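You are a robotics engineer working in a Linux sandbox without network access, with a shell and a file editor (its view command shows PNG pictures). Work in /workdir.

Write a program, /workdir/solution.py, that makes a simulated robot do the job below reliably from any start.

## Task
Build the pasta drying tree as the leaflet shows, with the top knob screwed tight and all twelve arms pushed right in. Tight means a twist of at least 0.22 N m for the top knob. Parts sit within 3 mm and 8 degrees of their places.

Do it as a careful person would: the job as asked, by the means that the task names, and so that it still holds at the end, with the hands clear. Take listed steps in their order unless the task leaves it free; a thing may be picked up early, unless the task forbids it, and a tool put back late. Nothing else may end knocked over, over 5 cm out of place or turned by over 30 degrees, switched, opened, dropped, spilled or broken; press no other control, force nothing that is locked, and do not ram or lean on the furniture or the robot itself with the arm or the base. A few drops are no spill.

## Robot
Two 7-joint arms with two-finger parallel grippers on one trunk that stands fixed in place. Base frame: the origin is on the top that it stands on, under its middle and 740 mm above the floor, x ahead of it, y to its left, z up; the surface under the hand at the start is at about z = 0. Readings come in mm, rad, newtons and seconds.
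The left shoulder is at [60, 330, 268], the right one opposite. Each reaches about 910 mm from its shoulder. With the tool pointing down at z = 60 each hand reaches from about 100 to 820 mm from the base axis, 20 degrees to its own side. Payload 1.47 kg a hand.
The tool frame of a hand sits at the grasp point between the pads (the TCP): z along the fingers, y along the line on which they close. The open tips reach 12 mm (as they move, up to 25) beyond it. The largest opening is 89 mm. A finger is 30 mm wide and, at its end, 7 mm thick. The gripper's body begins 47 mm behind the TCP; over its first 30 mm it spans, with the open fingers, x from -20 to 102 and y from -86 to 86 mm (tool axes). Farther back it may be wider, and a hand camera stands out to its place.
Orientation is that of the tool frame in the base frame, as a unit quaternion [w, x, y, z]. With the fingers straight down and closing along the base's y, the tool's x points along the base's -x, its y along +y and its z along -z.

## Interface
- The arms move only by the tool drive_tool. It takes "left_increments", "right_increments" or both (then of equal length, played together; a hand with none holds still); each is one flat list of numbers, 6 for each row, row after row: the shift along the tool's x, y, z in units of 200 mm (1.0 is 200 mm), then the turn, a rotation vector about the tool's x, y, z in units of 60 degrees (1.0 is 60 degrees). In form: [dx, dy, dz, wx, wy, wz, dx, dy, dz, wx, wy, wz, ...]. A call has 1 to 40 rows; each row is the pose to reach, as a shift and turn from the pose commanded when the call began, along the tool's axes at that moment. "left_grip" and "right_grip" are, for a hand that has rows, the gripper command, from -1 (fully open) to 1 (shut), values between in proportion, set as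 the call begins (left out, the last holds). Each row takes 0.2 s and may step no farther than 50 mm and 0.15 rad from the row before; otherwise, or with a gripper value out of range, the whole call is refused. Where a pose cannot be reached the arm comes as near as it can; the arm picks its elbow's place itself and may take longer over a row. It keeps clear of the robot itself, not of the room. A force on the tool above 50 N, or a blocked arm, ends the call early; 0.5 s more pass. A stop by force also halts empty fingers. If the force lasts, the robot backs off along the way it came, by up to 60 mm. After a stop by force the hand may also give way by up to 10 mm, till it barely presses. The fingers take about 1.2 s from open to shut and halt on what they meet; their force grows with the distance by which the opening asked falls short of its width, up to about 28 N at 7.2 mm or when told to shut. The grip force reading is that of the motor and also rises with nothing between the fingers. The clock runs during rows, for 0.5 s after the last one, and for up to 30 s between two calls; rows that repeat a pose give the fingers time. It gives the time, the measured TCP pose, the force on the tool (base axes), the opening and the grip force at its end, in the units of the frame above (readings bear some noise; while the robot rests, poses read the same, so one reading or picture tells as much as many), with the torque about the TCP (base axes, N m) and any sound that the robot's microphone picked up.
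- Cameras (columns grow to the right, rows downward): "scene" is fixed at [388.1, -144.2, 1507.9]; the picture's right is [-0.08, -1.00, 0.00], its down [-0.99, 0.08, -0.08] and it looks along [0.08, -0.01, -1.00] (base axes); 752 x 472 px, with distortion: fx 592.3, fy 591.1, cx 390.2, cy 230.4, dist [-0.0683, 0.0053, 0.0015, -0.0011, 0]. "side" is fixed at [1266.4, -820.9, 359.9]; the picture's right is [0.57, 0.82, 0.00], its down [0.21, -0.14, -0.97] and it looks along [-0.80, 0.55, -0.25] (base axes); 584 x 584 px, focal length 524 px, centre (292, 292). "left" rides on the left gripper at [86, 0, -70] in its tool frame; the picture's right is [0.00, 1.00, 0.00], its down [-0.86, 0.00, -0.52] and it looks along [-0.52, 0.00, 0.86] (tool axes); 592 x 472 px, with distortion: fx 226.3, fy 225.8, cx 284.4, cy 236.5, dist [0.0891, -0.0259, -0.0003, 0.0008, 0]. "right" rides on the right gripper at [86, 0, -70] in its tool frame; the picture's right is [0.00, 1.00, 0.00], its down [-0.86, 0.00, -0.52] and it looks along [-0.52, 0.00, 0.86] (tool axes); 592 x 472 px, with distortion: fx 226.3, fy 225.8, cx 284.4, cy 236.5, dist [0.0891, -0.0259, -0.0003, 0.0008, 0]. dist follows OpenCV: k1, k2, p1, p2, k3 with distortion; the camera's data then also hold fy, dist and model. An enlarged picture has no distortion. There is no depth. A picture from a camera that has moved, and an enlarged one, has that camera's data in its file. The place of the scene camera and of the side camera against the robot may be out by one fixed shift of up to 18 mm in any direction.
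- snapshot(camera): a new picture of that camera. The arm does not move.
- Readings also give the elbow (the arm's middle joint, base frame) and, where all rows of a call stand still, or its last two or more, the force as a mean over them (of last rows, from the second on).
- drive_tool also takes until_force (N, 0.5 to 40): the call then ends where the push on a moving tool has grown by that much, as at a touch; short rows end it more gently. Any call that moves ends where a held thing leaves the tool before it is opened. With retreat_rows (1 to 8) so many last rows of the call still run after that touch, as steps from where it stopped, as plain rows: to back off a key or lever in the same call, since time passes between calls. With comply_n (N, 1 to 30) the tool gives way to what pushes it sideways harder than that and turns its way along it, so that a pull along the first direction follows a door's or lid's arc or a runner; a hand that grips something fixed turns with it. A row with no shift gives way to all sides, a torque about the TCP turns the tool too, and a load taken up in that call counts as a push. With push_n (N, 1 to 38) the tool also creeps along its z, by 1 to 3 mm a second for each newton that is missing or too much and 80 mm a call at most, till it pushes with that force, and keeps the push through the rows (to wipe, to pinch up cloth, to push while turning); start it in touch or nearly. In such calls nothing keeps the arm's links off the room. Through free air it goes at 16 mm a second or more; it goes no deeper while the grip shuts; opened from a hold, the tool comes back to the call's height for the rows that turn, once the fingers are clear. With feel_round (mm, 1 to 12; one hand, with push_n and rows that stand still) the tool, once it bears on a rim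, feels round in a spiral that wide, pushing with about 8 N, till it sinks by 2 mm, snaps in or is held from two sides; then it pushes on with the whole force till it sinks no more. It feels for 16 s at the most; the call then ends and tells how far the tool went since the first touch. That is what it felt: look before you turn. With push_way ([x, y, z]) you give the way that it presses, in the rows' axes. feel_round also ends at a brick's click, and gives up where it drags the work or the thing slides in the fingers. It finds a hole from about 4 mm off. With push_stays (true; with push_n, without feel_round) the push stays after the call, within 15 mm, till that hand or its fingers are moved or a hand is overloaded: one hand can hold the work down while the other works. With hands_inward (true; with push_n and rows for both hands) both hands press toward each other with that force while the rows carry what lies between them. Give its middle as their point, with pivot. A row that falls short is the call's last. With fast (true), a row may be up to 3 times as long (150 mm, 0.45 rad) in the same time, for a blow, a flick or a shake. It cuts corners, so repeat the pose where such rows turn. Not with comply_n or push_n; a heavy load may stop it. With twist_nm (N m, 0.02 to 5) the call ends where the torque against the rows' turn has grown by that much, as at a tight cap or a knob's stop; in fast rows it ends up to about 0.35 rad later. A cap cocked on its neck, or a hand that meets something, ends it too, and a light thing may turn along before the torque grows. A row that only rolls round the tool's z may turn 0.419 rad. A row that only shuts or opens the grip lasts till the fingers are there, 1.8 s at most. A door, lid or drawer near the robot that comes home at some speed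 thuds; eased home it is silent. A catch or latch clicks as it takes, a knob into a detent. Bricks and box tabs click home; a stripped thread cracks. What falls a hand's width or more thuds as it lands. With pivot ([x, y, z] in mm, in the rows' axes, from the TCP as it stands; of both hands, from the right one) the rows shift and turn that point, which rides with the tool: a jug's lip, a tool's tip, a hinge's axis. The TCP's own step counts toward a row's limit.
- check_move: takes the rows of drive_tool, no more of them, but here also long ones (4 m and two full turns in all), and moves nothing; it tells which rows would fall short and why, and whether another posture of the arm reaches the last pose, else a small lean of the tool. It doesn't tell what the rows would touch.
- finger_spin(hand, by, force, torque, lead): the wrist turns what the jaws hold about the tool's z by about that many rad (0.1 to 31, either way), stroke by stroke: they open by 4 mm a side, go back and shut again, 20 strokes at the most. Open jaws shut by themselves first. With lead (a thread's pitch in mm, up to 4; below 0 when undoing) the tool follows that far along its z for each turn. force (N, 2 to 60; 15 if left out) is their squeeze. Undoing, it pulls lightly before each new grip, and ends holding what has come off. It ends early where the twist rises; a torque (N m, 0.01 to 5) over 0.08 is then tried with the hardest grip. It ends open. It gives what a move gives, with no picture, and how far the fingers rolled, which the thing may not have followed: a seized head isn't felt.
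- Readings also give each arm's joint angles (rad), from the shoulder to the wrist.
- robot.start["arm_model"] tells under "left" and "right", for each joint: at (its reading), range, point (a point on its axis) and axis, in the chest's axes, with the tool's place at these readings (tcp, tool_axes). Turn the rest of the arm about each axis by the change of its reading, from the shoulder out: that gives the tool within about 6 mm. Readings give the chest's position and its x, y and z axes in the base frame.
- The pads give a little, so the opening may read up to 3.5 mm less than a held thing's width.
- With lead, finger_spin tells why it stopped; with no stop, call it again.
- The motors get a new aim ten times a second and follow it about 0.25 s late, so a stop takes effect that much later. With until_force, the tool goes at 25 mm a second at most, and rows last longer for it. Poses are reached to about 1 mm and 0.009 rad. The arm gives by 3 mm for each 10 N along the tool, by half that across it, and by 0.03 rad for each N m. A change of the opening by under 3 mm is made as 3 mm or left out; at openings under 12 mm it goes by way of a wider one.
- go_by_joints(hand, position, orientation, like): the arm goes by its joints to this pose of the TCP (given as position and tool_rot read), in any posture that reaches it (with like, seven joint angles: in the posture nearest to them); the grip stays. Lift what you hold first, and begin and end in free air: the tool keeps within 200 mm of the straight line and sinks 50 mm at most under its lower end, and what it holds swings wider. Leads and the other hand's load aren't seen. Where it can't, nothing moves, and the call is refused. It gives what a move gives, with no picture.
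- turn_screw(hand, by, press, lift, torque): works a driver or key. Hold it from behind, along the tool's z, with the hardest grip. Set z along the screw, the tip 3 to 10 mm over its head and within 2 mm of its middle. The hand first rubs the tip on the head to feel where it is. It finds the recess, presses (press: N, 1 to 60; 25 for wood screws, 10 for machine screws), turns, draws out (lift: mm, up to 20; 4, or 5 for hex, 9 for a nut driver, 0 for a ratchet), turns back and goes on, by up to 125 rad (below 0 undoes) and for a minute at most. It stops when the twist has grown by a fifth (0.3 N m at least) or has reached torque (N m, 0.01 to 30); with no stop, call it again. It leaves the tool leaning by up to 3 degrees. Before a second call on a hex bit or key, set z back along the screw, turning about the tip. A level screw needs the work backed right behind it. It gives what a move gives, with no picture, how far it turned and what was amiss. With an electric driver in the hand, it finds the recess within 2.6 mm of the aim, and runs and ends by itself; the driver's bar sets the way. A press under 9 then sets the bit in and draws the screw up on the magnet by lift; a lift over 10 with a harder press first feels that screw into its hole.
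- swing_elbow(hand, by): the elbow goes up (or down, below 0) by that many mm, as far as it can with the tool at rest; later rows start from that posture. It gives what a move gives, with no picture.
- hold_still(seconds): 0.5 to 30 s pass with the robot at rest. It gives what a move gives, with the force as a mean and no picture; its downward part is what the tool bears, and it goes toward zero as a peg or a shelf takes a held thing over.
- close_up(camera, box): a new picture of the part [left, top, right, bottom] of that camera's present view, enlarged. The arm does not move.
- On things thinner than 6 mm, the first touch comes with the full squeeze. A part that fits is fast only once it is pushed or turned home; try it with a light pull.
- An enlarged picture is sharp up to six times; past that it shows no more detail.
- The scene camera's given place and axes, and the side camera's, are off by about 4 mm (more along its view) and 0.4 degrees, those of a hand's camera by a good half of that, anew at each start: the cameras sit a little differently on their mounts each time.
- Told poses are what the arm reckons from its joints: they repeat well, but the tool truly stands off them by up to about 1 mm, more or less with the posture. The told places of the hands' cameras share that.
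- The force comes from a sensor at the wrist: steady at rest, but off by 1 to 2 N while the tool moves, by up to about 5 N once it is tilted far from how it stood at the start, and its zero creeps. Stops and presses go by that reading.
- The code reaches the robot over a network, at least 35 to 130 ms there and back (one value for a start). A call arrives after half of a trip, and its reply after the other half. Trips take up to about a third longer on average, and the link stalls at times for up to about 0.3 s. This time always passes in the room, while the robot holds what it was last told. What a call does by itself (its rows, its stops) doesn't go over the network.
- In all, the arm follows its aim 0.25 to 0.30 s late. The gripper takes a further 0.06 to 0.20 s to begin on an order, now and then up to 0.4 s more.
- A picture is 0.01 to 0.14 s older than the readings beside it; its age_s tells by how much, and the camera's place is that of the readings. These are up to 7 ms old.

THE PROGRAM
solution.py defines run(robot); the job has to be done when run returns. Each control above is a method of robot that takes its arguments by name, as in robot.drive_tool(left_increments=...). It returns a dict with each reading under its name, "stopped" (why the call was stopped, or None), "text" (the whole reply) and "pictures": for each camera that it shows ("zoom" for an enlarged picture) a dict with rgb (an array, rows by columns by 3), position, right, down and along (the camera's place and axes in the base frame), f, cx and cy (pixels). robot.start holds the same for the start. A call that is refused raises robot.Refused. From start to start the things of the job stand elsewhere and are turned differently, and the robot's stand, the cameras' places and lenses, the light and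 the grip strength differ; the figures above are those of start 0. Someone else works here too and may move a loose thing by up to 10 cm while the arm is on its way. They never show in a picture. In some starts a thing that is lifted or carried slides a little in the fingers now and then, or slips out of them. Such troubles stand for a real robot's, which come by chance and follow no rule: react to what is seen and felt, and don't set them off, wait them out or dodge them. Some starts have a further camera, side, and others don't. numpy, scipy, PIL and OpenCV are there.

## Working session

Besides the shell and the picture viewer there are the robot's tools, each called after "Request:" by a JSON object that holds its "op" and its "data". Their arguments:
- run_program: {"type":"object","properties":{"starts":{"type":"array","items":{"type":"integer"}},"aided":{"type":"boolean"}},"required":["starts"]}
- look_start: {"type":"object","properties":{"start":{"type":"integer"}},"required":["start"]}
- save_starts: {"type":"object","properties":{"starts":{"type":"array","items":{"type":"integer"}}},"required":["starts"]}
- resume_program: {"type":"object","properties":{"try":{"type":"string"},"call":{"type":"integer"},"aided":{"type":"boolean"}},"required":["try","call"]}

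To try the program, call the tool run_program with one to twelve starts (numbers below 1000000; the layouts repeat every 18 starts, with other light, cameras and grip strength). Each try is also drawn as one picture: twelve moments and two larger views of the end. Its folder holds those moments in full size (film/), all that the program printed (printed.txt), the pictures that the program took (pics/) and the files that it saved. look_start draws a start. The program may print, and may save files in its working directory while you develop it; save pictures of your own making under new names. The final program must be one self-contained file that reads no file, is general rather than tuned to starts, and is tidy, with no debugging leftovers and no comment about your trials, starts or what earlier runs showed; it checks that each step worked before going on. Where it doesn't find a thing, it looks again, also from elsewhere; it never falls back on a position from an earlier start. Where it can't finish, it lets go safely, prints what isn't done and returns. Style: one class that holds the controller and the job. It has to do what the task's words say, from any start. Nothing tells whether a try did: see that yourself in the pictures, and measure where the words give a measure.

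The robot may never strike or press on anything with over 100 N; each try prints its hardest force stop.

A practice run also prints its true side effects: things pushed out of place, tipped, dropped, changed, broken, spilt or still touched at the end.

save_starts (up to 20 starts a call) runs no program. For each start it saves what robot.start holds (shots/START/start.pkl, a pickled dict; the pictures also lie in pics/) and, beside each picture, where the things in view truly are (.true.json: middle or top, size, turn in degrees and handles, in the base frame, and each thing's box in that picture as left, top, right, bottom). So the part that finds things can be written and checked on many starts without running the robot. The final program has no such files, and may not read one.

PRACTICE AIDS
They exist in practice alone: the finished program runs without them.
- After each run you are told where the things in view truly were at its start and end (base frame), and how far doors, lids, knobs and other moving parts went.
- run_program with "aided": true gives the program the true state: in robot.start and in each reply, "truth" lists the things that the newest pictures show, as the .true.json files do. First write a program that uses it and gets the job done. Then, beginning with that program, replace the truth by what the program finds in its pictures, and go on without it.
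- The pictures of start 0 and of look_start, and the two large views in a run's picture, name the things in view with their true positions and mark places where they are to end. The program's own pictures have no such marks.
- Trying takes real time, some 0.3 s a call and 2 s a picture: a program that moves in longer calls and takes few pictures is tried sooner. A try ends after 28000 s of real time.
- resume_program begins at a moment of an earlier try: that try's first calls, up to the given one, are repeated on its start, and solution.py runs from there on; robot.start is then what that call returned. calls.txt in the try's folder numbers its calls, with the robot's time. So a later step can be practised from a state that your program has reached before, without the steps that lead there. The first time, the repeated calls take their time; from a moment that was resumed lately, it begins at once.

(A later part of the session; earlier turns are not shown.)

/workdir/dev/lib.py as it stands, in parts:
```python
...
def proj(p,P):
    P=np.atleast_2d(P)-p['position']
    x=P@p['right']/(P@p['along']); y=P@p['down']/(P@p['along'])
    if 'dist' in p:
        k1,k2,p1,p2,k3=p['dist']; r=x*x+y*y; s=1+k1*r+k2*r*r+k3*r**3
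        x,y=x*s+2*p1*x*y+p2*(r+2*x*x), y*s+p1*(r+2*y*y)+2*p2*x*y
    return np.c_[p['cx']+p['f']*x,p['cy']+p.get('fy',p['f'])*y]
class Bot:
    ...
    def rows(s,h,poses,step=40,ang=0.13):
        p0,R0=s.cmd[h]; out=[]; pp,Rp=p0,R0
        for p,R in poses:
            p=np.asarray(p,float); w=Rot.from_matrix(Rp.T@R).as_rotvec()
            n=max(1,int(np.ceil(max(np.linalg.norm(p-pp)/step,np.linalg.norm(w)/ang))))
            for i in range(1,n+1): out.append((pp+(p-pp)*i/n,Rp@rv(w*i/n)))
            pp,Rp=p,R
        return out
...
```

```bash
mkdir -p /workdir/src; cd /workdir; cat > src/a_head.py <<'EOF'
"""Builds the pasta drying tree with two arms, guided by the hand cameras.

Lengths are in mm, forces in N; a pose is a 4 x 4 matrix in the base frame.
A part's frame has its origin at the end that leads when it is fitted, and z along its axis.
"""
import cv2
import numpy as np
from scipy import ndimage
from scipy.spatial.transform import Rotation

HANDS = ('left', 'right')
OTHER = {'left': 'right', 'right': 'left'}
DEG = np.pi / 180
UP = np.array([0., 0., 1.])

# The arms: the left one mirrors the right one. The joints turn about z and y in turn.
MIRROR = {'left': np.array([-1., 1, -1, 1, -1, 1, -1]), 'right': np.ones(7)}
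SHOULDER = {'left': np.array([60., 330, 268]), 'right': np.array([60., -330, 268])}
LINKS = np.array([[0, 0, 0], [0, 0, 0], [0, 0, 0], [52.5, 0, 293], [-77.5, 0, 342.5], [0, 0, 0], [-76, 0, 97],
                  [0, 0, 149.9]])
LOWEST = np.array([-3.054, -2.024, -3.054, -0.052, -3.054, -1.658, -3.054])
HIGHEST = np.array([3.054, 2.059, 3.054, 3.159, 3.054, 3.106, 3.054])
# Balls that cover an arm: link, x, y, z, radius. Link 7 is the tool.
ARM_BALLS = np.array([
    (0, 0, 0, -220, 62), (0, 0, 0, -150, 56), (0, 0, 0, -75, 56), (0, 0, 0, 0, 62), (1, 0, 80, 0, 64),
    (1, 0, 75, 70, 60), (1, 0, 35, 130, 60), (2, 0, 0, 190, 55), (2, 25, 0, 245, 58), (3, 0, 0, 0, 60),
    (3, 0, -80, 0, 60), (3, -40, -75, 60, 56), (3, -72, -35, 115, 56), (3, -77, 0, 170, 48), (4, 0, -25, -120, 46),
    (4, 0, -65, -65, 42), (4, 0, -65, 0, 48), (5, 0, 0, 0, 54), (5, -40, 0, 0, 52), (5, -76, 0, 0, 52),
    (5, -76, 0, 50, 48), (7, 0, 0, -150, 46), (7, 0, 0, -112, 46), (7, 0, 20, -75, 32), (7, 0, -20, -75, 32),
    (7, -36, 0, -92, 28), (7, 88, 0, -74, 22), (7, 55, 0, -95, 16)], float)
# Capsules are rows of two ends and a radius.
MAST = np.array([(0, 0, 0, 0, 0, 40, 52), (60, 0, 85, -60, 0, 95, 36), (-25, 0, 100, -125, 0, 600, 24),
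                 (-125, 0, 600, -100, 0, 790, 40)], float)
MAP_CORNER, MAP_CELL, MAP_SHAPE = np.array([-600., -1100, 0]), 10., (170, 180, 75)
EOF
cat > src/b_geom.py <<'EOF'


def unit(v):
    v = np.asarray(v, float)
    return v / (np.linalg.norm(v, axis=-1, keepdims=True) + 1e-12)


def pose(p=(0, 0, 0), R=None):
    T = np.eye(4)
    T[:3, 3] = p
    if R is not None:
        T[:3, :3] = R
    return T


def shift(x=0., y=0., z=0.):
    return pose((x, y, z))


def turn(x=0., y=0., z=0.):
    return pose(R=Rotation.from_rotvec((x, y, z)).as_matrix())


def nudge(v):
    """The pose of a shift v[:3] and a rotation vector v[3:]."""
    return shift(*v[:3]) @ turn(*v[3:6])


def offset(T):
    """The shift and the rotation vector of a pose."""
    return np.r_[T[:3, 3], Rotation.from_matrix(T[:3, :3]).as_rotvec()]


def inv(T):
    return pose(-T[:3, :3].T @ T[:3, 3], T[:3, :3].T)


def put(T, points):
    return np.asarray(points, float) @ T[:3, :3].T + T[:3, 3]


def heading(angle):
    return np.array([np.cos(angle), np.sin(angle), 0.])


def bearing(v):
    return np.arctan2(v[1], v[0])


def wrap(angle, period=2 * np.pi):
    return (angle + period / 2) % period - period / 2


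def level(origin, axis):
    """The frame of a rod that starts at origin and runs along axis, with y upward."""
    z = unit(axis)
    x = unit(np.cross(UP, z))
    return pose(origin, np.c_[x, np.cross(z, x), z])


def downward(p, camera_side, lean=0.):
    """A tool pose at p with the fingers down, then leaning toward the side that the camera is on."""
    return pose(p) @ turn(z=camera_side) @ turn(x=np.pi) @ turn(y=lean)


def between(A, B, step, angle):
    """Evenly spaced poses after A up to B, at most step mm and angle rad apart."""
    v = offset(inv(A) @ B)
    n = max(1, int(np.ceil(max(np.linalg.norm(v[:3]) / step, np.linalg.norm(v[3:]) / angle))))
    return [A @ nudge(v * i / n) for i in range(1, n + 1)]


def capsule_gaps(points, capsules):
    """The distance from each point to the nearest of the capsules."""
    a, d = capsules[:, :3], capsules[:, 3:6] - capsules[:, :3]
    length2 = (d * d).sum(1) + 1e-9
    along = points @ d.T - (a * d).sum(1)
    t = np.clip(along / length2, 0, 1)
    square = (points * points).sum(-1)[..., None] - 2 * points @ a.T + (a * a).sum(1) + t * (t * length2 - 2 * along)
    return (np.sqrt(np.maximum(square, 0)) - capsules[:, 6]).min(-1)


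def rotations(angles, axis):
    i, j = (axis + 1) % 3, (axis + 2) % 3
    R = np.zeros((len(angles), 3, 3))
    R[:, axis, axis] = 1
    R[:, i, i] = R[:, j, j] = np.cos(angles)
    R[:, j, i] = np.sin(angles)
    R[:, i, j] = -R[:, j, i]
    return R


def link_frames(hand, Q):
    """Origins and axes of the seven links and the tool, for each row of joint angles."""
    Q = np.atleast_2d(Q) * MIRROR[hand]
    P, R = np.zeros((len(Q), 8, 3)), np.zeros((len(Q), 8, 3, 3))
    p, axes = SHOULDER[hand], np.eye(3)
    for j in range(8):
        p = p + axes @ LINKS[j]
        axes = axes @ (rotations(Q[:, j], 2 - j % 2) if j < 7 else np.diag([-1., -1, 1]))
        P[:, j], R[:, j] = p, axes
    return P, R


def tool_pose(hand, q):
    P, R = link_frames(hand, q)
    return pose(P[0, 7], R[0, 7])


def jacobians(hand, P, R):
    axes = np.stack([R[:, j, :, 2 - j % 2] for j in range(7)], 1) * MIRROR[hand][:, None]
    return np.concatenate([np.cross(axes, P[:, 7:] - P[:, :7]), axes], 2).transpose(0, 2, 1)


def solve_joints(hand, T, samples=90):
    """All postures that put the tool at T, for evenly spaced angles of the last joint."""
    q7 = np.linspace(LOWEST[6], HIGHEST[6], samples)
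    R6 = T[:3, :3] @ rotations(np.pi - q7, 2)
    wrist = T[:3, 3] - LINKS[7, 2] * T[:3, 2] - R6 @ LINKS[6] - SHOULDER[hand]
    reach = np.linalg.norm(wrist, axis=1)
    upper, fore = np.linalg.norm(LINKS[3:5], axis=1)
    bend = (reach ** 2 - upper ** 2 - fore ** 2) / (2 * upper * fore)
    ok = np.abs(bend) < 1
    q7, R6, u = q7[ok], R6[ok], unit(wrist[ok])
    q4 = np.arccos(bend[ok]) + np.arctan2(np.abs(LINKS[3:5, 0]), LINKS[3:5, 2]).sum()
    R4 = rotations(q4, 1)
    u0 = unit(LINKS[3] + R4 @ LINKS[4])
    v0 = np.cross([0, 1, 0], u0)
    along = (R6[:, :, 1] * u).sum(1)
    across = R6[:, :, 1] - along[:, None] * u
    swivel = -(R4[:, :, 2] * u0).sum(1) * along / ((R4[:, :, 2] * v0).sum(1) * np.linalg.norm(across, axis=1) + 1e-12)
    ok = np.abs(swivel) < 1
    q4, q7, R4, R6, u, u0, v0, across, swivel = (a[ok] for a in (q4, q7, R4, R6, u, u0, v0, unit(across), swivel))
    found = []
    for side in (1, -1):
        v = swivel[:, None] * across + side * np.sqrt(1 - swivel[:, None] ** 2) * np.cross(u, across)
        R3 = np.stack([u, v, np.cross(u, v)], 2) @ np.stack([u0, v0, np.cross(u0, v0)], 1)
        M = (R3 @ R4).transpose(0, 2, 1) @ R6
        q5, q6 = np.arctan2(-M[:, 0, 1], M[:, 1, 1]), np.arctan2(-M[:, 2, 0], M[:, 2, 2])
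        for s in (1, -1):
            found.append(np.c_[np.arctan2(s * R3[:, 1, 2], s * R3[:, 0, 2]), s * np.arccos(np.clip(R3[:, 2, 2], -1, 1)),
                               np.arctan2(s * R3[:, 2, 1], -s * R3[:, 2, 0]), q4, q5, q6, q7])
    Q = np.vstack(found)
    return Q[((Q > LOWEST) & (Q < HIGHEST)).all(1)] * MIRROR[hand]


def follow(hand, Q, T):
    """Carries postures on to the tool pose T with the least joint motion; also tells which got there."""
    weights = np.array([1, 1, 1, 200, 200, 200.])
    for _ in range(12):
        P, R = link_frames(hand, Q)
        miss = np.c_[T[:3, 3] - P[:, 7], Rotation.from_matrix(T[:3, :3] @ R[:, 7].transpose(0, 2, 1)).as_rotvec()]
        miss *= weights
        there = np.abs(miss).max(1) < 1
        if there.all():
            break
        J = jacobians(hand, P, R) * weights[:, None]
        step = (J.transpose(0, 2, 1) @ np.linalg.solve(J @ J.transpose(0, 2, 1) + 25 * np.eye(6), miss[..., None]))[..., 0]
        Q = Q + step * np.minimum(1, .3 / (np.abs(step).max(1, keepdims=True) + 1e-9))
    return Q, there


def joint_room(Q):
    return np.minimum(Q - LOWEST, HIGHEST - Q)
EOF
cat > src/d_robot.py <<'EOF'


class TreeBuilder:
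    """Drives the robot and builds the tree."""

    def __init__(self, robot):
        self.robot = robot
        self.now = robot.start
        self.random = np.random.default_rng(0)
        self.aim = {hand: self.tool(hand) for hand in HANDS}
        self.mount = {hand: np.eye(4) for hand in HANDS}
        self.held = {hand: None for hand in HANDS}
        self.room = None
        self.tree = None

    # ----- readings and plain moves

    def call(self, name, **arguments):
        reply = getattr(self.robot, name)(**arguments)
        if 'left_position' in reply:
            self.now = reply
        return reply

    def tool(self, hand):
        w, x, y, z = self.now[hand + '_tool_rot']
        return pose(self.now[hand + '_position'], Rotation.from_quat([x, y, z, w]).as_matrix())

    def joints(self, hand):
        return np.array(self.now[hand + '_joint angles'])

    def force(self, hand):
        return np.array(self.now[hand + '_force'])

    def opening(self, hand):
        return self.now[hand + '_opening']

    def drive(self, rows, width=None, **options):
        """Plays equally long lists of tool poses, one for each hand given; tells whether they ran to their end."""
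        for first in range(0, len(next(iter(rows.values()))), 40):
            arguments = dict(options)
            for hand, poses in rows.items():
                steps = [offset(inv(self.aim[hand]) @ T) / np.repeat([200, 60 * DEG], 3) for T in poses[first:first + 40]]
                arguments[hand + '_increments'] = np.ravel(steps).tolist()
                if width is not None:
                    arguments[hand + '_grip'] = float(np.clip(1 - width / 44.6, -1, 1))
            reply = self.call('drive_tool', **arguments)
            whole = not reply['stopped'] and 'out of reach' not in reply['text']
            for hand, poses in rows.items():
                self.aim[hand] = poses[first:first + 40][-1] if whole else self.tool(hand)
            if not whole:
                return False
        return True

    def move(self, hand, T, step=30., rest=0, **options):
        """Moves the tool straight to T, then rests for some rows."""
        return self.drive({hand: between(self.aim[hand], T, step, .12) + [T] * rest}, **options)

    def grip(self, hand, width, rest=0):
        self.drive({hand: [self.aim[hand]] * (1 + rest)}, width)

    # ----- keeping clear

    def balls(self, hand, Q, width=None, load=None):
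        """Centres and radii of balls that cover the arm, its fingers and what they carry."""
        half = (self.opening(hand) if width is None else width) / 2
        fingers = [(7, 0, side * y, z, r) for side in (1, -1)
                   for y, z, r in ((half + 3, 6, 16), (half + 16, -22, 20), (half / 2 + 36, -48, 20))]
        table = np.vstack([ARM_BALLS * [1, 1, MIRROR[hand][0], 1, 1], fingers])
        load = load or self.held[hand]
        if load:
            name, hold = load
            cover = COVERS[name]
            table = np.vstack([table, np.c_[np.full(len(cover), 7), put(hold, cover[:, :3]), cover[:, 3]]])
        P, R = link_frames(hand, Q)
        link = table[:, 0].astype(int)
        return P[:, link] + np.einsum('nkij,kj->nki', R[:, link], table[:, 1:4]), table[:, 4]

    def as_capsules(self, hand, q, **hand_state):
        centres, radii = self.balls(hand, q, **hand_state)
        return np.c_[centres[0], centres[0], radii]

    def clearance(self, hand, Q, things, other, floor=45., working=False, **hand_state):
        """The least gap of each posture to the room, the things, the other arm and the arm's own root.

        At work the fingers and their load may come close to the table and the things."""
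        centres, radii = self.balls(hand, Q, **hand_state)
        body = len(ARM_BALLS)
        near = slice(4, body if working else None)
        gaps = [capsule_gaps(centres[:, 4:], np.vstack([MAST, other])) - radii[4:] - 15,
                capsule_gaps(centres[:, near], things) - radii[near] if len(things) else np.full((len(centres), 1), 999.),
                centres[:, near, 2][:, 5:] - radii[near][5:] - floor,
                (np.linalg.norm(centres[:, 17:, None] - centres[:, None, :9], axis=3) - radii[17:, None]
                 - radii[:9]).min(2) - 10]
        if self.room is not None:
            cells = ((centres[:, 5:] - MAP_CORNER) / MAP_CELL).reshape(-1, 3).T
            gaps.append(ndimage.map_coordinates(self.room, cells, order=1, mode='nearest').reshape(len(centres), -1)
                        - radii[5:])
        return np.min([gap.min(1) for gap in gaps], 0)

    def postures(self, hand, poses, things=None, other=None, floors=None, samples=90, **hand_state):
        """Rates the ways to pass through some tool poses: the first in free air, the others at work.

        Returns the costs and, for each way, its posture at every pose; the cheapest way comes first."""
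        things = self.standing() if things is None else things
        other = self.as_capsules(OTHER[hand], self.joints(OTHER[hand]))[:4] if other is None else other
        Q = solve_joints(hand, poses[0], samples)
        Q = Q[(link_frames(hand, Q)[0][:, 3, 2] > 300) & (joint_room(Q).min(1) > .12)]
        ways, cost = Q[:, None], np.zeros(len(Q))
        for i, T in enumerate(poses):
            if not len(ways):
                break
            Q, there = follow(hand, ways[:, -1], T)
            gap = self.clearance(hand, Q, things, other, floors[i] if floors else 30 * (i == 0), i > 0, **hand_state)
            elbow = link_frames(hand, Q)[0][:, 3, 2]
            strain = (25 * (np.maximum(0, .55 - joint_room(Q)) ** 2).sum(1) + 12 * np.maximum(0, 1.1 - Q[:, 3]) ** 2
                      + (np.maximum(0, 40 - gap) / 18) ** 2 + (560 - elbow) / 90 + np.abs(Q - ways[:, -1]).max(1) ** 2)
            ok = there & (gap > 6) & (joint_room(Q).min(1) > .12) & (Q[:, 3] > .65)
            ways, cost = np.concatenate([ways, Q[:, None]], 1)[ok], np.maximum(cost, strain)[ok]
        order = np.argsort(cost)
        return cost[order], ways[order, 1:]

    def route(self, hand, goal, floor):
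        """A list of postures from the present one to goal, with straight free legs between them, or None."""
        start, things = self.joints(hand), self.standing()
        other = self.as_capsules(OTHER[hand], self.joints(OTHER[hand]))
        ends = self.clearance(hand, [start, goal], things, other, floor)

        def free(a, b):
            Q = np.linspace(a, b, int(np.abs(b - a).max() / .025) + 2)
            # The margin shrinks toward the two ends, down to what they have themselves.
            margin = np.minimum(ends[0] - 1 + 60 * np.abs(Q - start).max(1), ends[1] - 1 + 60 * np.abs(Q - goal).max(1))
            return (self.clearance(hand, Q, things, other, floor) > np.minimum(margin, 28)).all()

        def escapes(q):
            T = tool_pose(hand, q)
            for back, rise in ((0, 130), (70, 0), (60, 100), (140, 40), (0, 260)):
                Q, there = follow(hand, q[None], shift(z=rise) @ T @ shift(z=-back))
                if there[0] and joint_room(Q).min() > .05 and free(q, Q[0]):
                    yield Q[0], 0

        if free(start, goal):
            return [start, goal]
        trees = [[(start, None), *escapes(start)], [(goal, None), *escapes(goal)]]
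        links = [(i, j) for i in range(len(trees[0])) for j in range(len(trees[1]))]
        link = next((pair for pair in links if free(trees[0][pair[0]][0], trees[1][pair[1]][0])), None)
        for attempt in range(1500):
            if link:
                break
            side = attempt % 2
            spread = .5 + min(attempt / 200, 1.5)
            target = np.clip(start + (goal - start) * self.random.random() + self.random.normal(0, spread, 7),
                             LOWEST + .1, HIGHEST - .1)
            i = int(np.argmin([np.linalg.norm(q - target) for q, _ in trees[side]]))
            q = trees[side][i][0]
            new = q + (target - q) * min(1, .7 / np.linalg.norm(target - q))
            if link_frames(hand, new)[0][0, 3, 2] < 300 or not free(q, new):
                continue
            trees[side].append((new, i))
            j = int(np.argmin([np.linalg.norm(q - new) for q, _ in trees[1 - side]]))
            if free(new, trees[1 - side][j][0]):
                link = (j, len(trees[1]) - 1) if side else (len(trees[0]) - 1, j)
        if not link:
            return None
        halves = []
        for tree, i in zip(trees, link):
            halves.append([])
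            while i is not None:
                q, i = tree[i]
                halves[-1].append(q)
        path, short = halves[0][::-1] + halves[1], [start]
        while len(path) > 1:
            path = path[next(i for i in range(len(path) - 1, 0, -1) if i == 1 or free(path[0], path[i])):]
            short.append(path[0])
        return short

    def travel(self, hand, goal, floor=45.):
        """Takes the arm to the posture goal through free air; tells whether it got there."""
        for stride in (1., .5, .25):
            path = self.route(hand, goal, floor)
            if path is None:
                return False
            legs = [q for a, b in zip(path, path[1:])
                    for q in np.linspace(a, b, int(np.abs(b - a).max() / stride) + 2)[1:]]
            for q in legs:
                T = tool_pose(hand, q)
                x, y, z, w = Rotation.from_matrix(T[:3, :3]).as_quat().tolist()
                try:
                    reply = self.call('go_by_joints', hand=hand, position=T[:3, 3].tolist(), orientation=[w, x, y, z],
                                      like=q.tolist())
                except self.robot.Refused:
                    break
                self.aim[hand] = self.tool(hand) if reply['stopped'] else T
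                if reply['stopped'] or np.abs(self.joints(hand) - q).max() > .35:
                    break
            else:
                return True
        return False

    def reach(self, hand, poses, floor=45., **options):
        """Takes the tool to the first of the poses, in a posture from which it can pass through the others."""
        other = self.as_capsules(OTHER[hand], self.joints(OTHER[hand]))
        cost, ways = self.postures(hand, poses, other=other, **options)
        if not len(cost):
            return False
        cost = cost + .12 * ((ways[:, 0] - self.joints(hand)) ** 2).sum(1)
        tried = []
        for q in ways[np.argsort(cost), 0]:
            if len(tried) < 3 and all(np.abs(q - old).max() > .7 for old in tried):
                tried.append(q)
                if self.travel(hand, q, floor):
                    return True
        return False
EOF
cat > src/t_survey.py <<'EOF'

    def standing(self):
        return np.zeros((0, 7))

COVERS={}
import pickle, time
def run(robot):
    b=TreeBuilder(robot); out=[]
    CAM=pose((86,0,-70))
    def shoot(h,zoom):
        p=b.call('snapshot',camera=h)['pictures'][h]; out.append(dict(h=h,kind='wide',p=p,T=b.tool(h),q={k:b.joints(k) for k in HANDS},w=b.opening(h)))
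        if zoom:
            for box in ([0,0,316,252],[276,0,592,252],[0,200,316,452],[276,200,592,452]):
                p=b.call('close_up',camera=h,box=box)['pictures']['zoom']; out.append(dict(h=h,kind='zoom',p=p,T=b.tool(h),q={k:b.joints(k) for k in HANDS},w=b.opening(h)))
    for h in HANDS:
        T=b.tool(h); d=T[:3,3]-SHOULDER[h]; d[2]=0
        b.move(h,shift(z=420-T[2,3])@pose(-unit(d)*max(0,np.linalg.norm(d)-560))@T)
    def station(h,p,look,lean,zoom):
        T=downward(p,look*DEG+np.pi,lean*DEG); t=time.time()
        ok=b.reach(h,[T@shift(y=-45),T@shift(y=45)],floor=330,floors=[330,330]); print(h,p,ok,b.joints(h),round(time.time()-t,1),b.now['t'])
        if not ok: return
        shoot(h,zoom); b.move(h,T@shift(y=45)); shoot(h,False)
    print(b.reach('left',[downward((250,500,450),np.pi)],floor=330,floors=[330]))
    station('right',(560,-400,480),-25,25,True)
    station('right',(520,-400,480),-130,0,False)
    station('right',(250,-130,480),160,15,True)
    print(b.reach('right',[downward((400,-520,450),np.pi)],floor=330,floors=[330]))
    station('left',(340,60,480),-20,25,True)
    station('left',(420,40,480),-140,0,False)
    for o in out: o['p']=dict(o['p'])
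    pickle.dump(out,open('survey.pkl','wb'))
EOF
cat src/a_head.py src/b_geom.py src/d_robot.py src/t_survey.py > solution.py
cat > tmp/t.py <<'EOF'
import sys,pickle,time; sys.path.insert(0,'.'); sys.path.insert(0,'dev')
from solution import *
import lib
class R: 
    start=pickle.load(open('shots/12/start.pkl','rb'))
b=TreeBuilder(R); print(R.start.keys())
np.set_printoptions(precision=2,suppress=True,linewidth=200)
for h,p,look,lean in (('right',(560,-400,480),-25,25),('right',(520,-400,480),-130,0),('right',(250,-130,480),160,15),('left',(340,60,480),-20,25),('left',(420,40,480),-140,0)):
    T=downward(p,look*DEG+np.pi,lean*DEG); t=time.time(); c,w=b.postures(h,[T@shift(y=-45),T@shift(y=45)],floors=[330,330]); print(len(c),c[:1],w[:1,0],time.time()-t, T[:3,:3]@[-.52,0,.86])
ims=[]
import vis
for f,qs in (('runs/011_start12/pics/277_zoom.png',dict(right=[-1.035, -0.049, 0.515, 1.93, 0.33, 1.691, -2.55],left=[1.679, -0.099, -0.536, 2.175, -0.079, 0.529, 0.037])),('runs/011_start12/pics/264_zoom.png',dict(right=[-1.028, -0.103, 0.55, 2.128, 0.37, 1.543, -2.578],left=[1.681, 0.087, -0.55, 2.149, 0.127, 0.4, -0.11]))):
    p=vis.load(f); im=p['rgb'][...,::-1].copy()
    for h in qs:
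        C,r=b.balls(h,qs[h],width=30 if '277' in f else 12)
        for c,rr in zip(C[0],r): cv2.circle(im,tuple(lib.proj(p,c)[0].astype(int).tolist()),int(rr*p['f']/((c-p['position'])@p['along'])),(0,255,0),1)
    ims.append(im)
cv2.imwrite('tmp/a.png',np.hstack(ims))
EOF
python3 tmp/t.py
```

```text
dict_keys(['stopped', 'text', 't', 'left_position', 'left_tool_rot', 'left_force', 'left_torque', 'left_opening', 'left_grasp_force', 'left_joint angles', 'left_elbow', 'right_position', 'right_tool_rot', 'right_force', 'right_torque', 'right_opening', 'right_grasp_force', 'right_joint angles', 'right_elbow', 'chest position', 'chest axes', 'pictures', 'arm_model'])Traceback (most recent call last):
  File "/workdir/tmp/t.py", line 9, in <module>
    T=downward(p,look*DEG+np.pi,lean*DEG); t=time.time(); c,w=b.postures(h,[T@shift(y=-45),T@shift(y=45)],floors=[330,330]); print(len(c),c[:1],w[:1,0],time.time()-t, T[:3,:3]@[-.52,0,.86])
                                                                                                                                                ~^^^^^^
IndexError: index 0 is out of bounds for axis 1 with size 0
```

View /workdir/tmp/a.png

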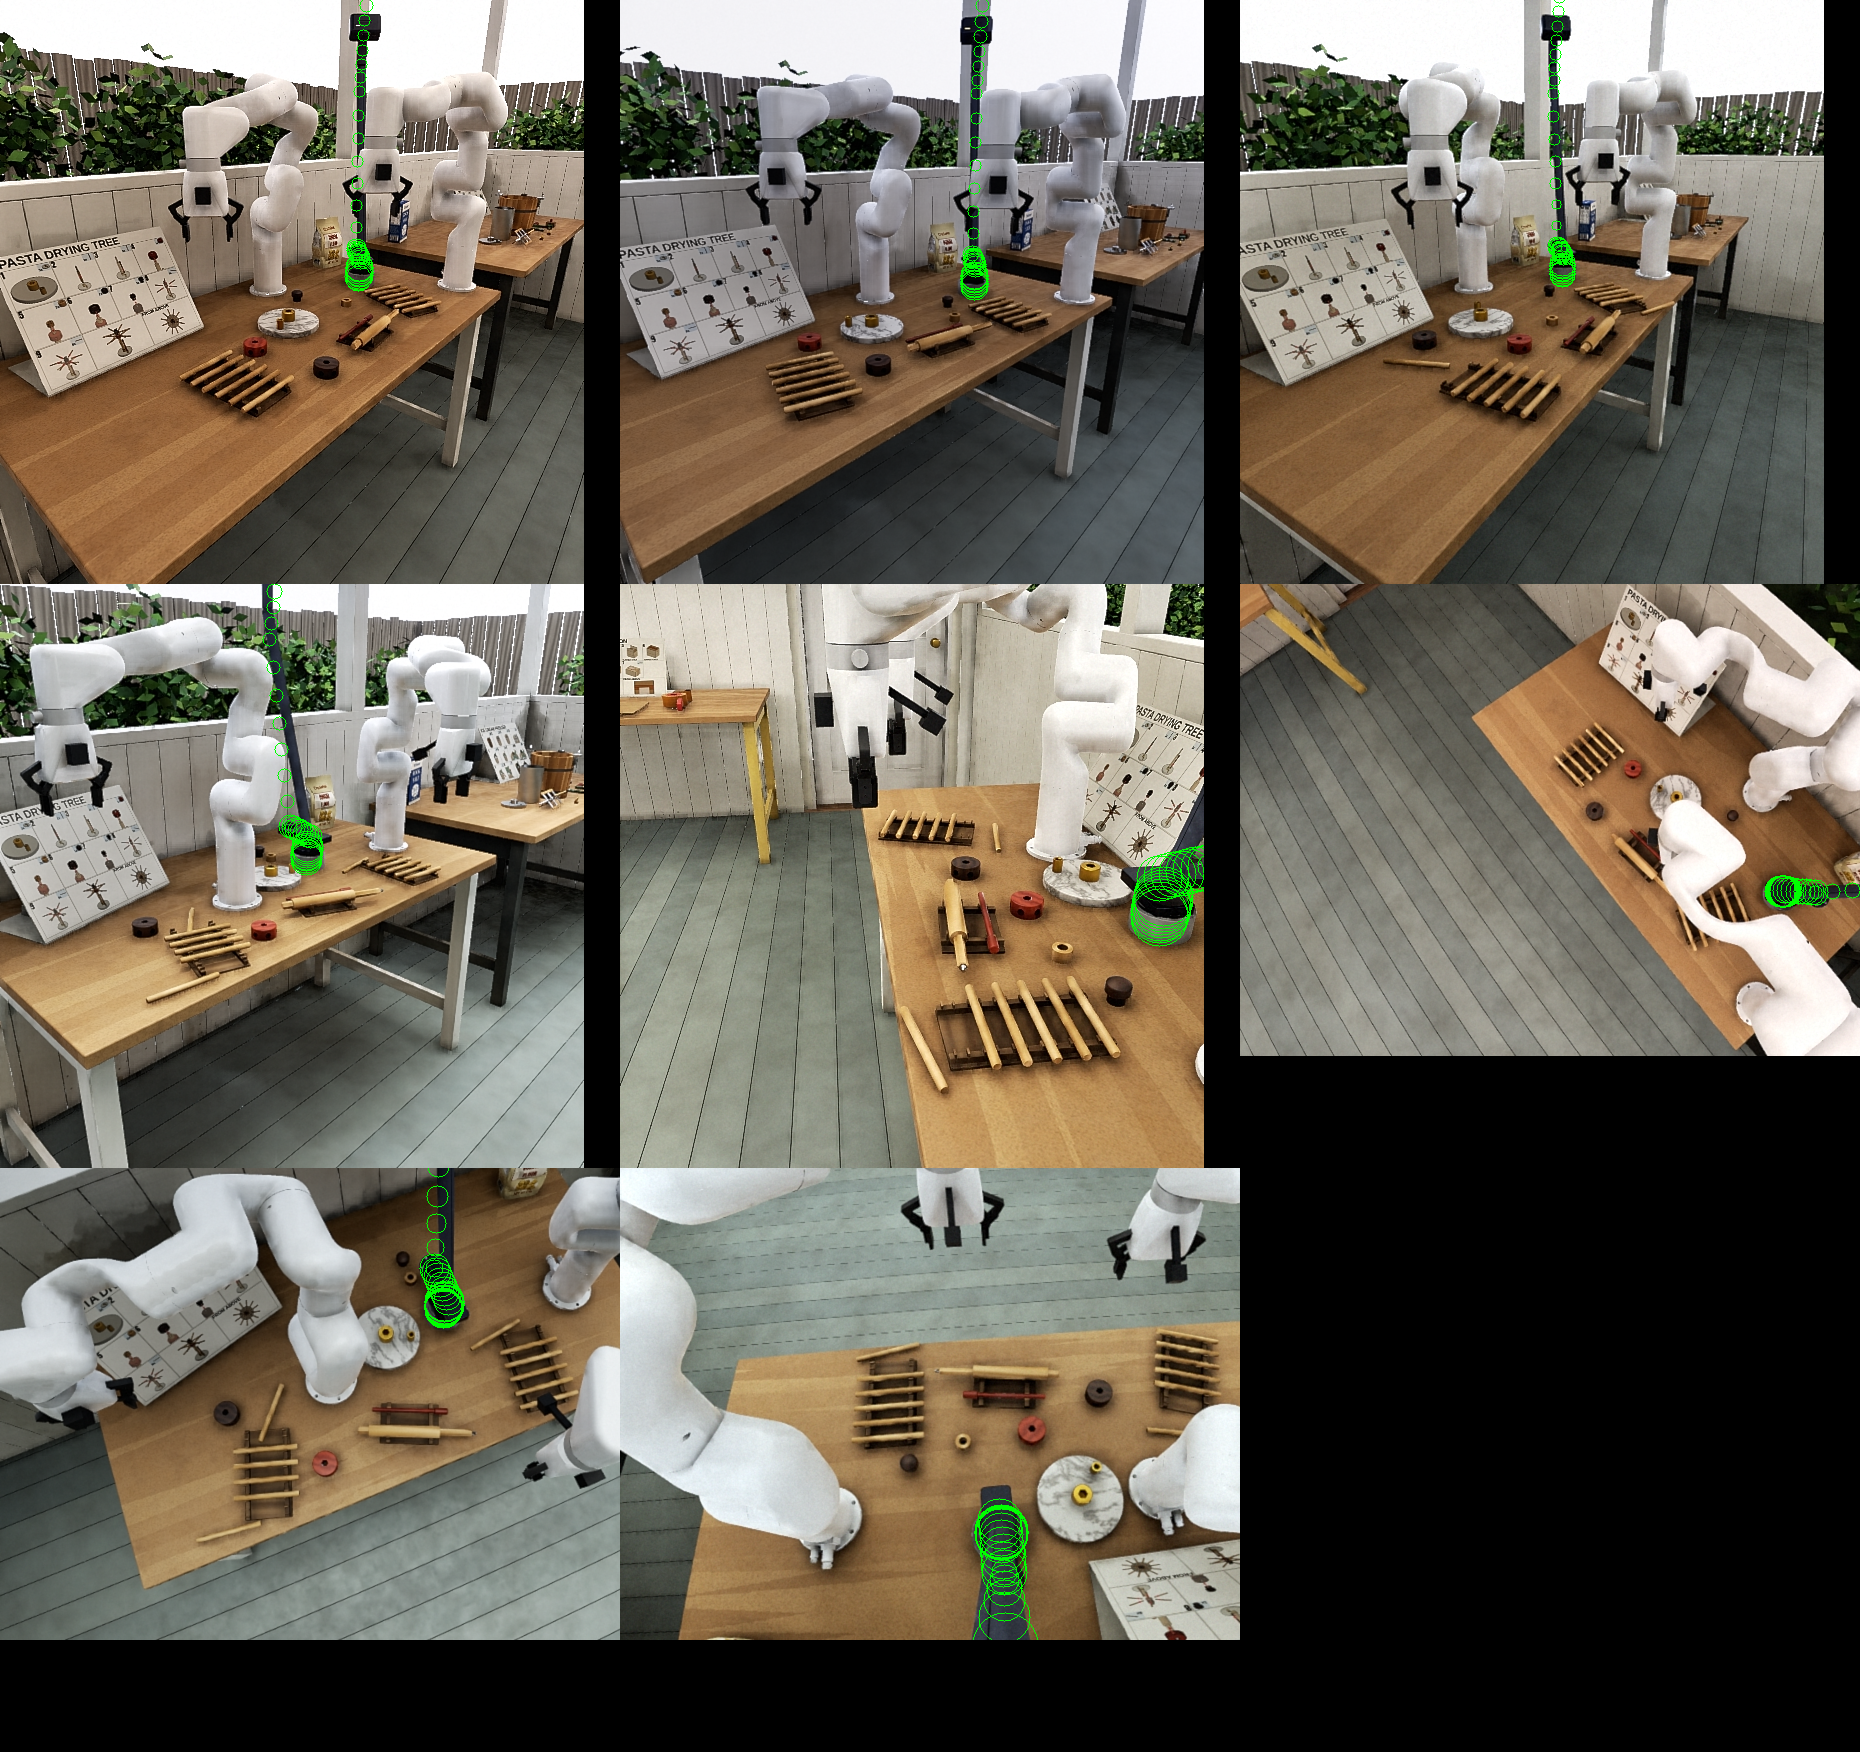

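```bash
cd /workdir; python3 - <<'EOF'
s=open('src/t_survey.py').read()
s=s.replace("look*DEG+np.pi","look*DEG")
a=s.index("    station('right',(560"); b=s.index("    for o in out")
s=s[:a]+"""    station('right',(540,-400,450),-10,30,True)
    station('right',(480,-330,420),50,0,False)
    station('right',(220,-60,450),75,30,True)
    print(b.reach('right',[downward((400,-480,420),np.pi)],floor=330,floors=[330]))
    station('left',(360,40,450),-45,30,True)
    station('left',(400,80,420),40,0,False)
"""+s[b:]
open('src/t_survey.py','w').write(s)
s=open('tmp/t.py').read()
s=s.replace("look*DEG+np.pi","look*DEG").replace("w[:1,0]","w[:1,:1]")
a=s.index("(('right',(560"); b=s.index(":\n    T=downward")
s=s[:a]+"(('right',(540,-400,450),-10,30),('right',(480,-330,420),50,0),('right',(220,-60,450),75,30),('left',(360,40,450),-45,30),('left',(400,80,420),40,0))"+s[b:]
open('tmp/t.py','w').write(s)
EOF
cat src/a_head.py src/b_geom.py src/d_robot.py src/t_survey.py > solution.py; python3 tmp/t.py
```

```text
dict_keys(['stopped', 'text', 't', 'left_position', 'left_tool_rot', 'left_force', 'left_torque', 'left_opening', 'left_grasp_force', 'left_joint angles', 'left_elbow', 'right_position', 'right_tool_rot', 'right_force', 'right_torque', 'right_opening', 'right_grasp_force', 'right_joint angles', 'right_elbow', 'chest position', 'chest axes', 'pictures', 'arm_model'])
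55 [0.03] [[[-0.28 -0.34  0.21  1.94  0.02  1.01  0.1 ]]] 0.012430667877197266 [-0.02  0.   -1.  ]
50 [0.03] [[[ 0.12 -0.26 -0.03  1.76 -0.01  1.64 -0.79]]] 0.007036447525024414 [-0.33 -0.4  -0.86]
46 [0.84] [[[ 1.06 -0.93  0.02  2.31  0.14  1.26 -0.24]]] 0.007556438446044922 [-0.01 -0.02 -1.  ]
63 [0.22] [[[ 0.95 -0.57 -0.22  2.11 -0.1   1.07 -0.03]]] 0.01038813591003418 [-0.01  0.01 -1.  ]
50 [0.09] [[[ 0.76 -0.29 -0.12  1.78 -0.03  1.65  1.34]]] 0.007920503616333008 [-0.4  -0.33 -0.86]
```

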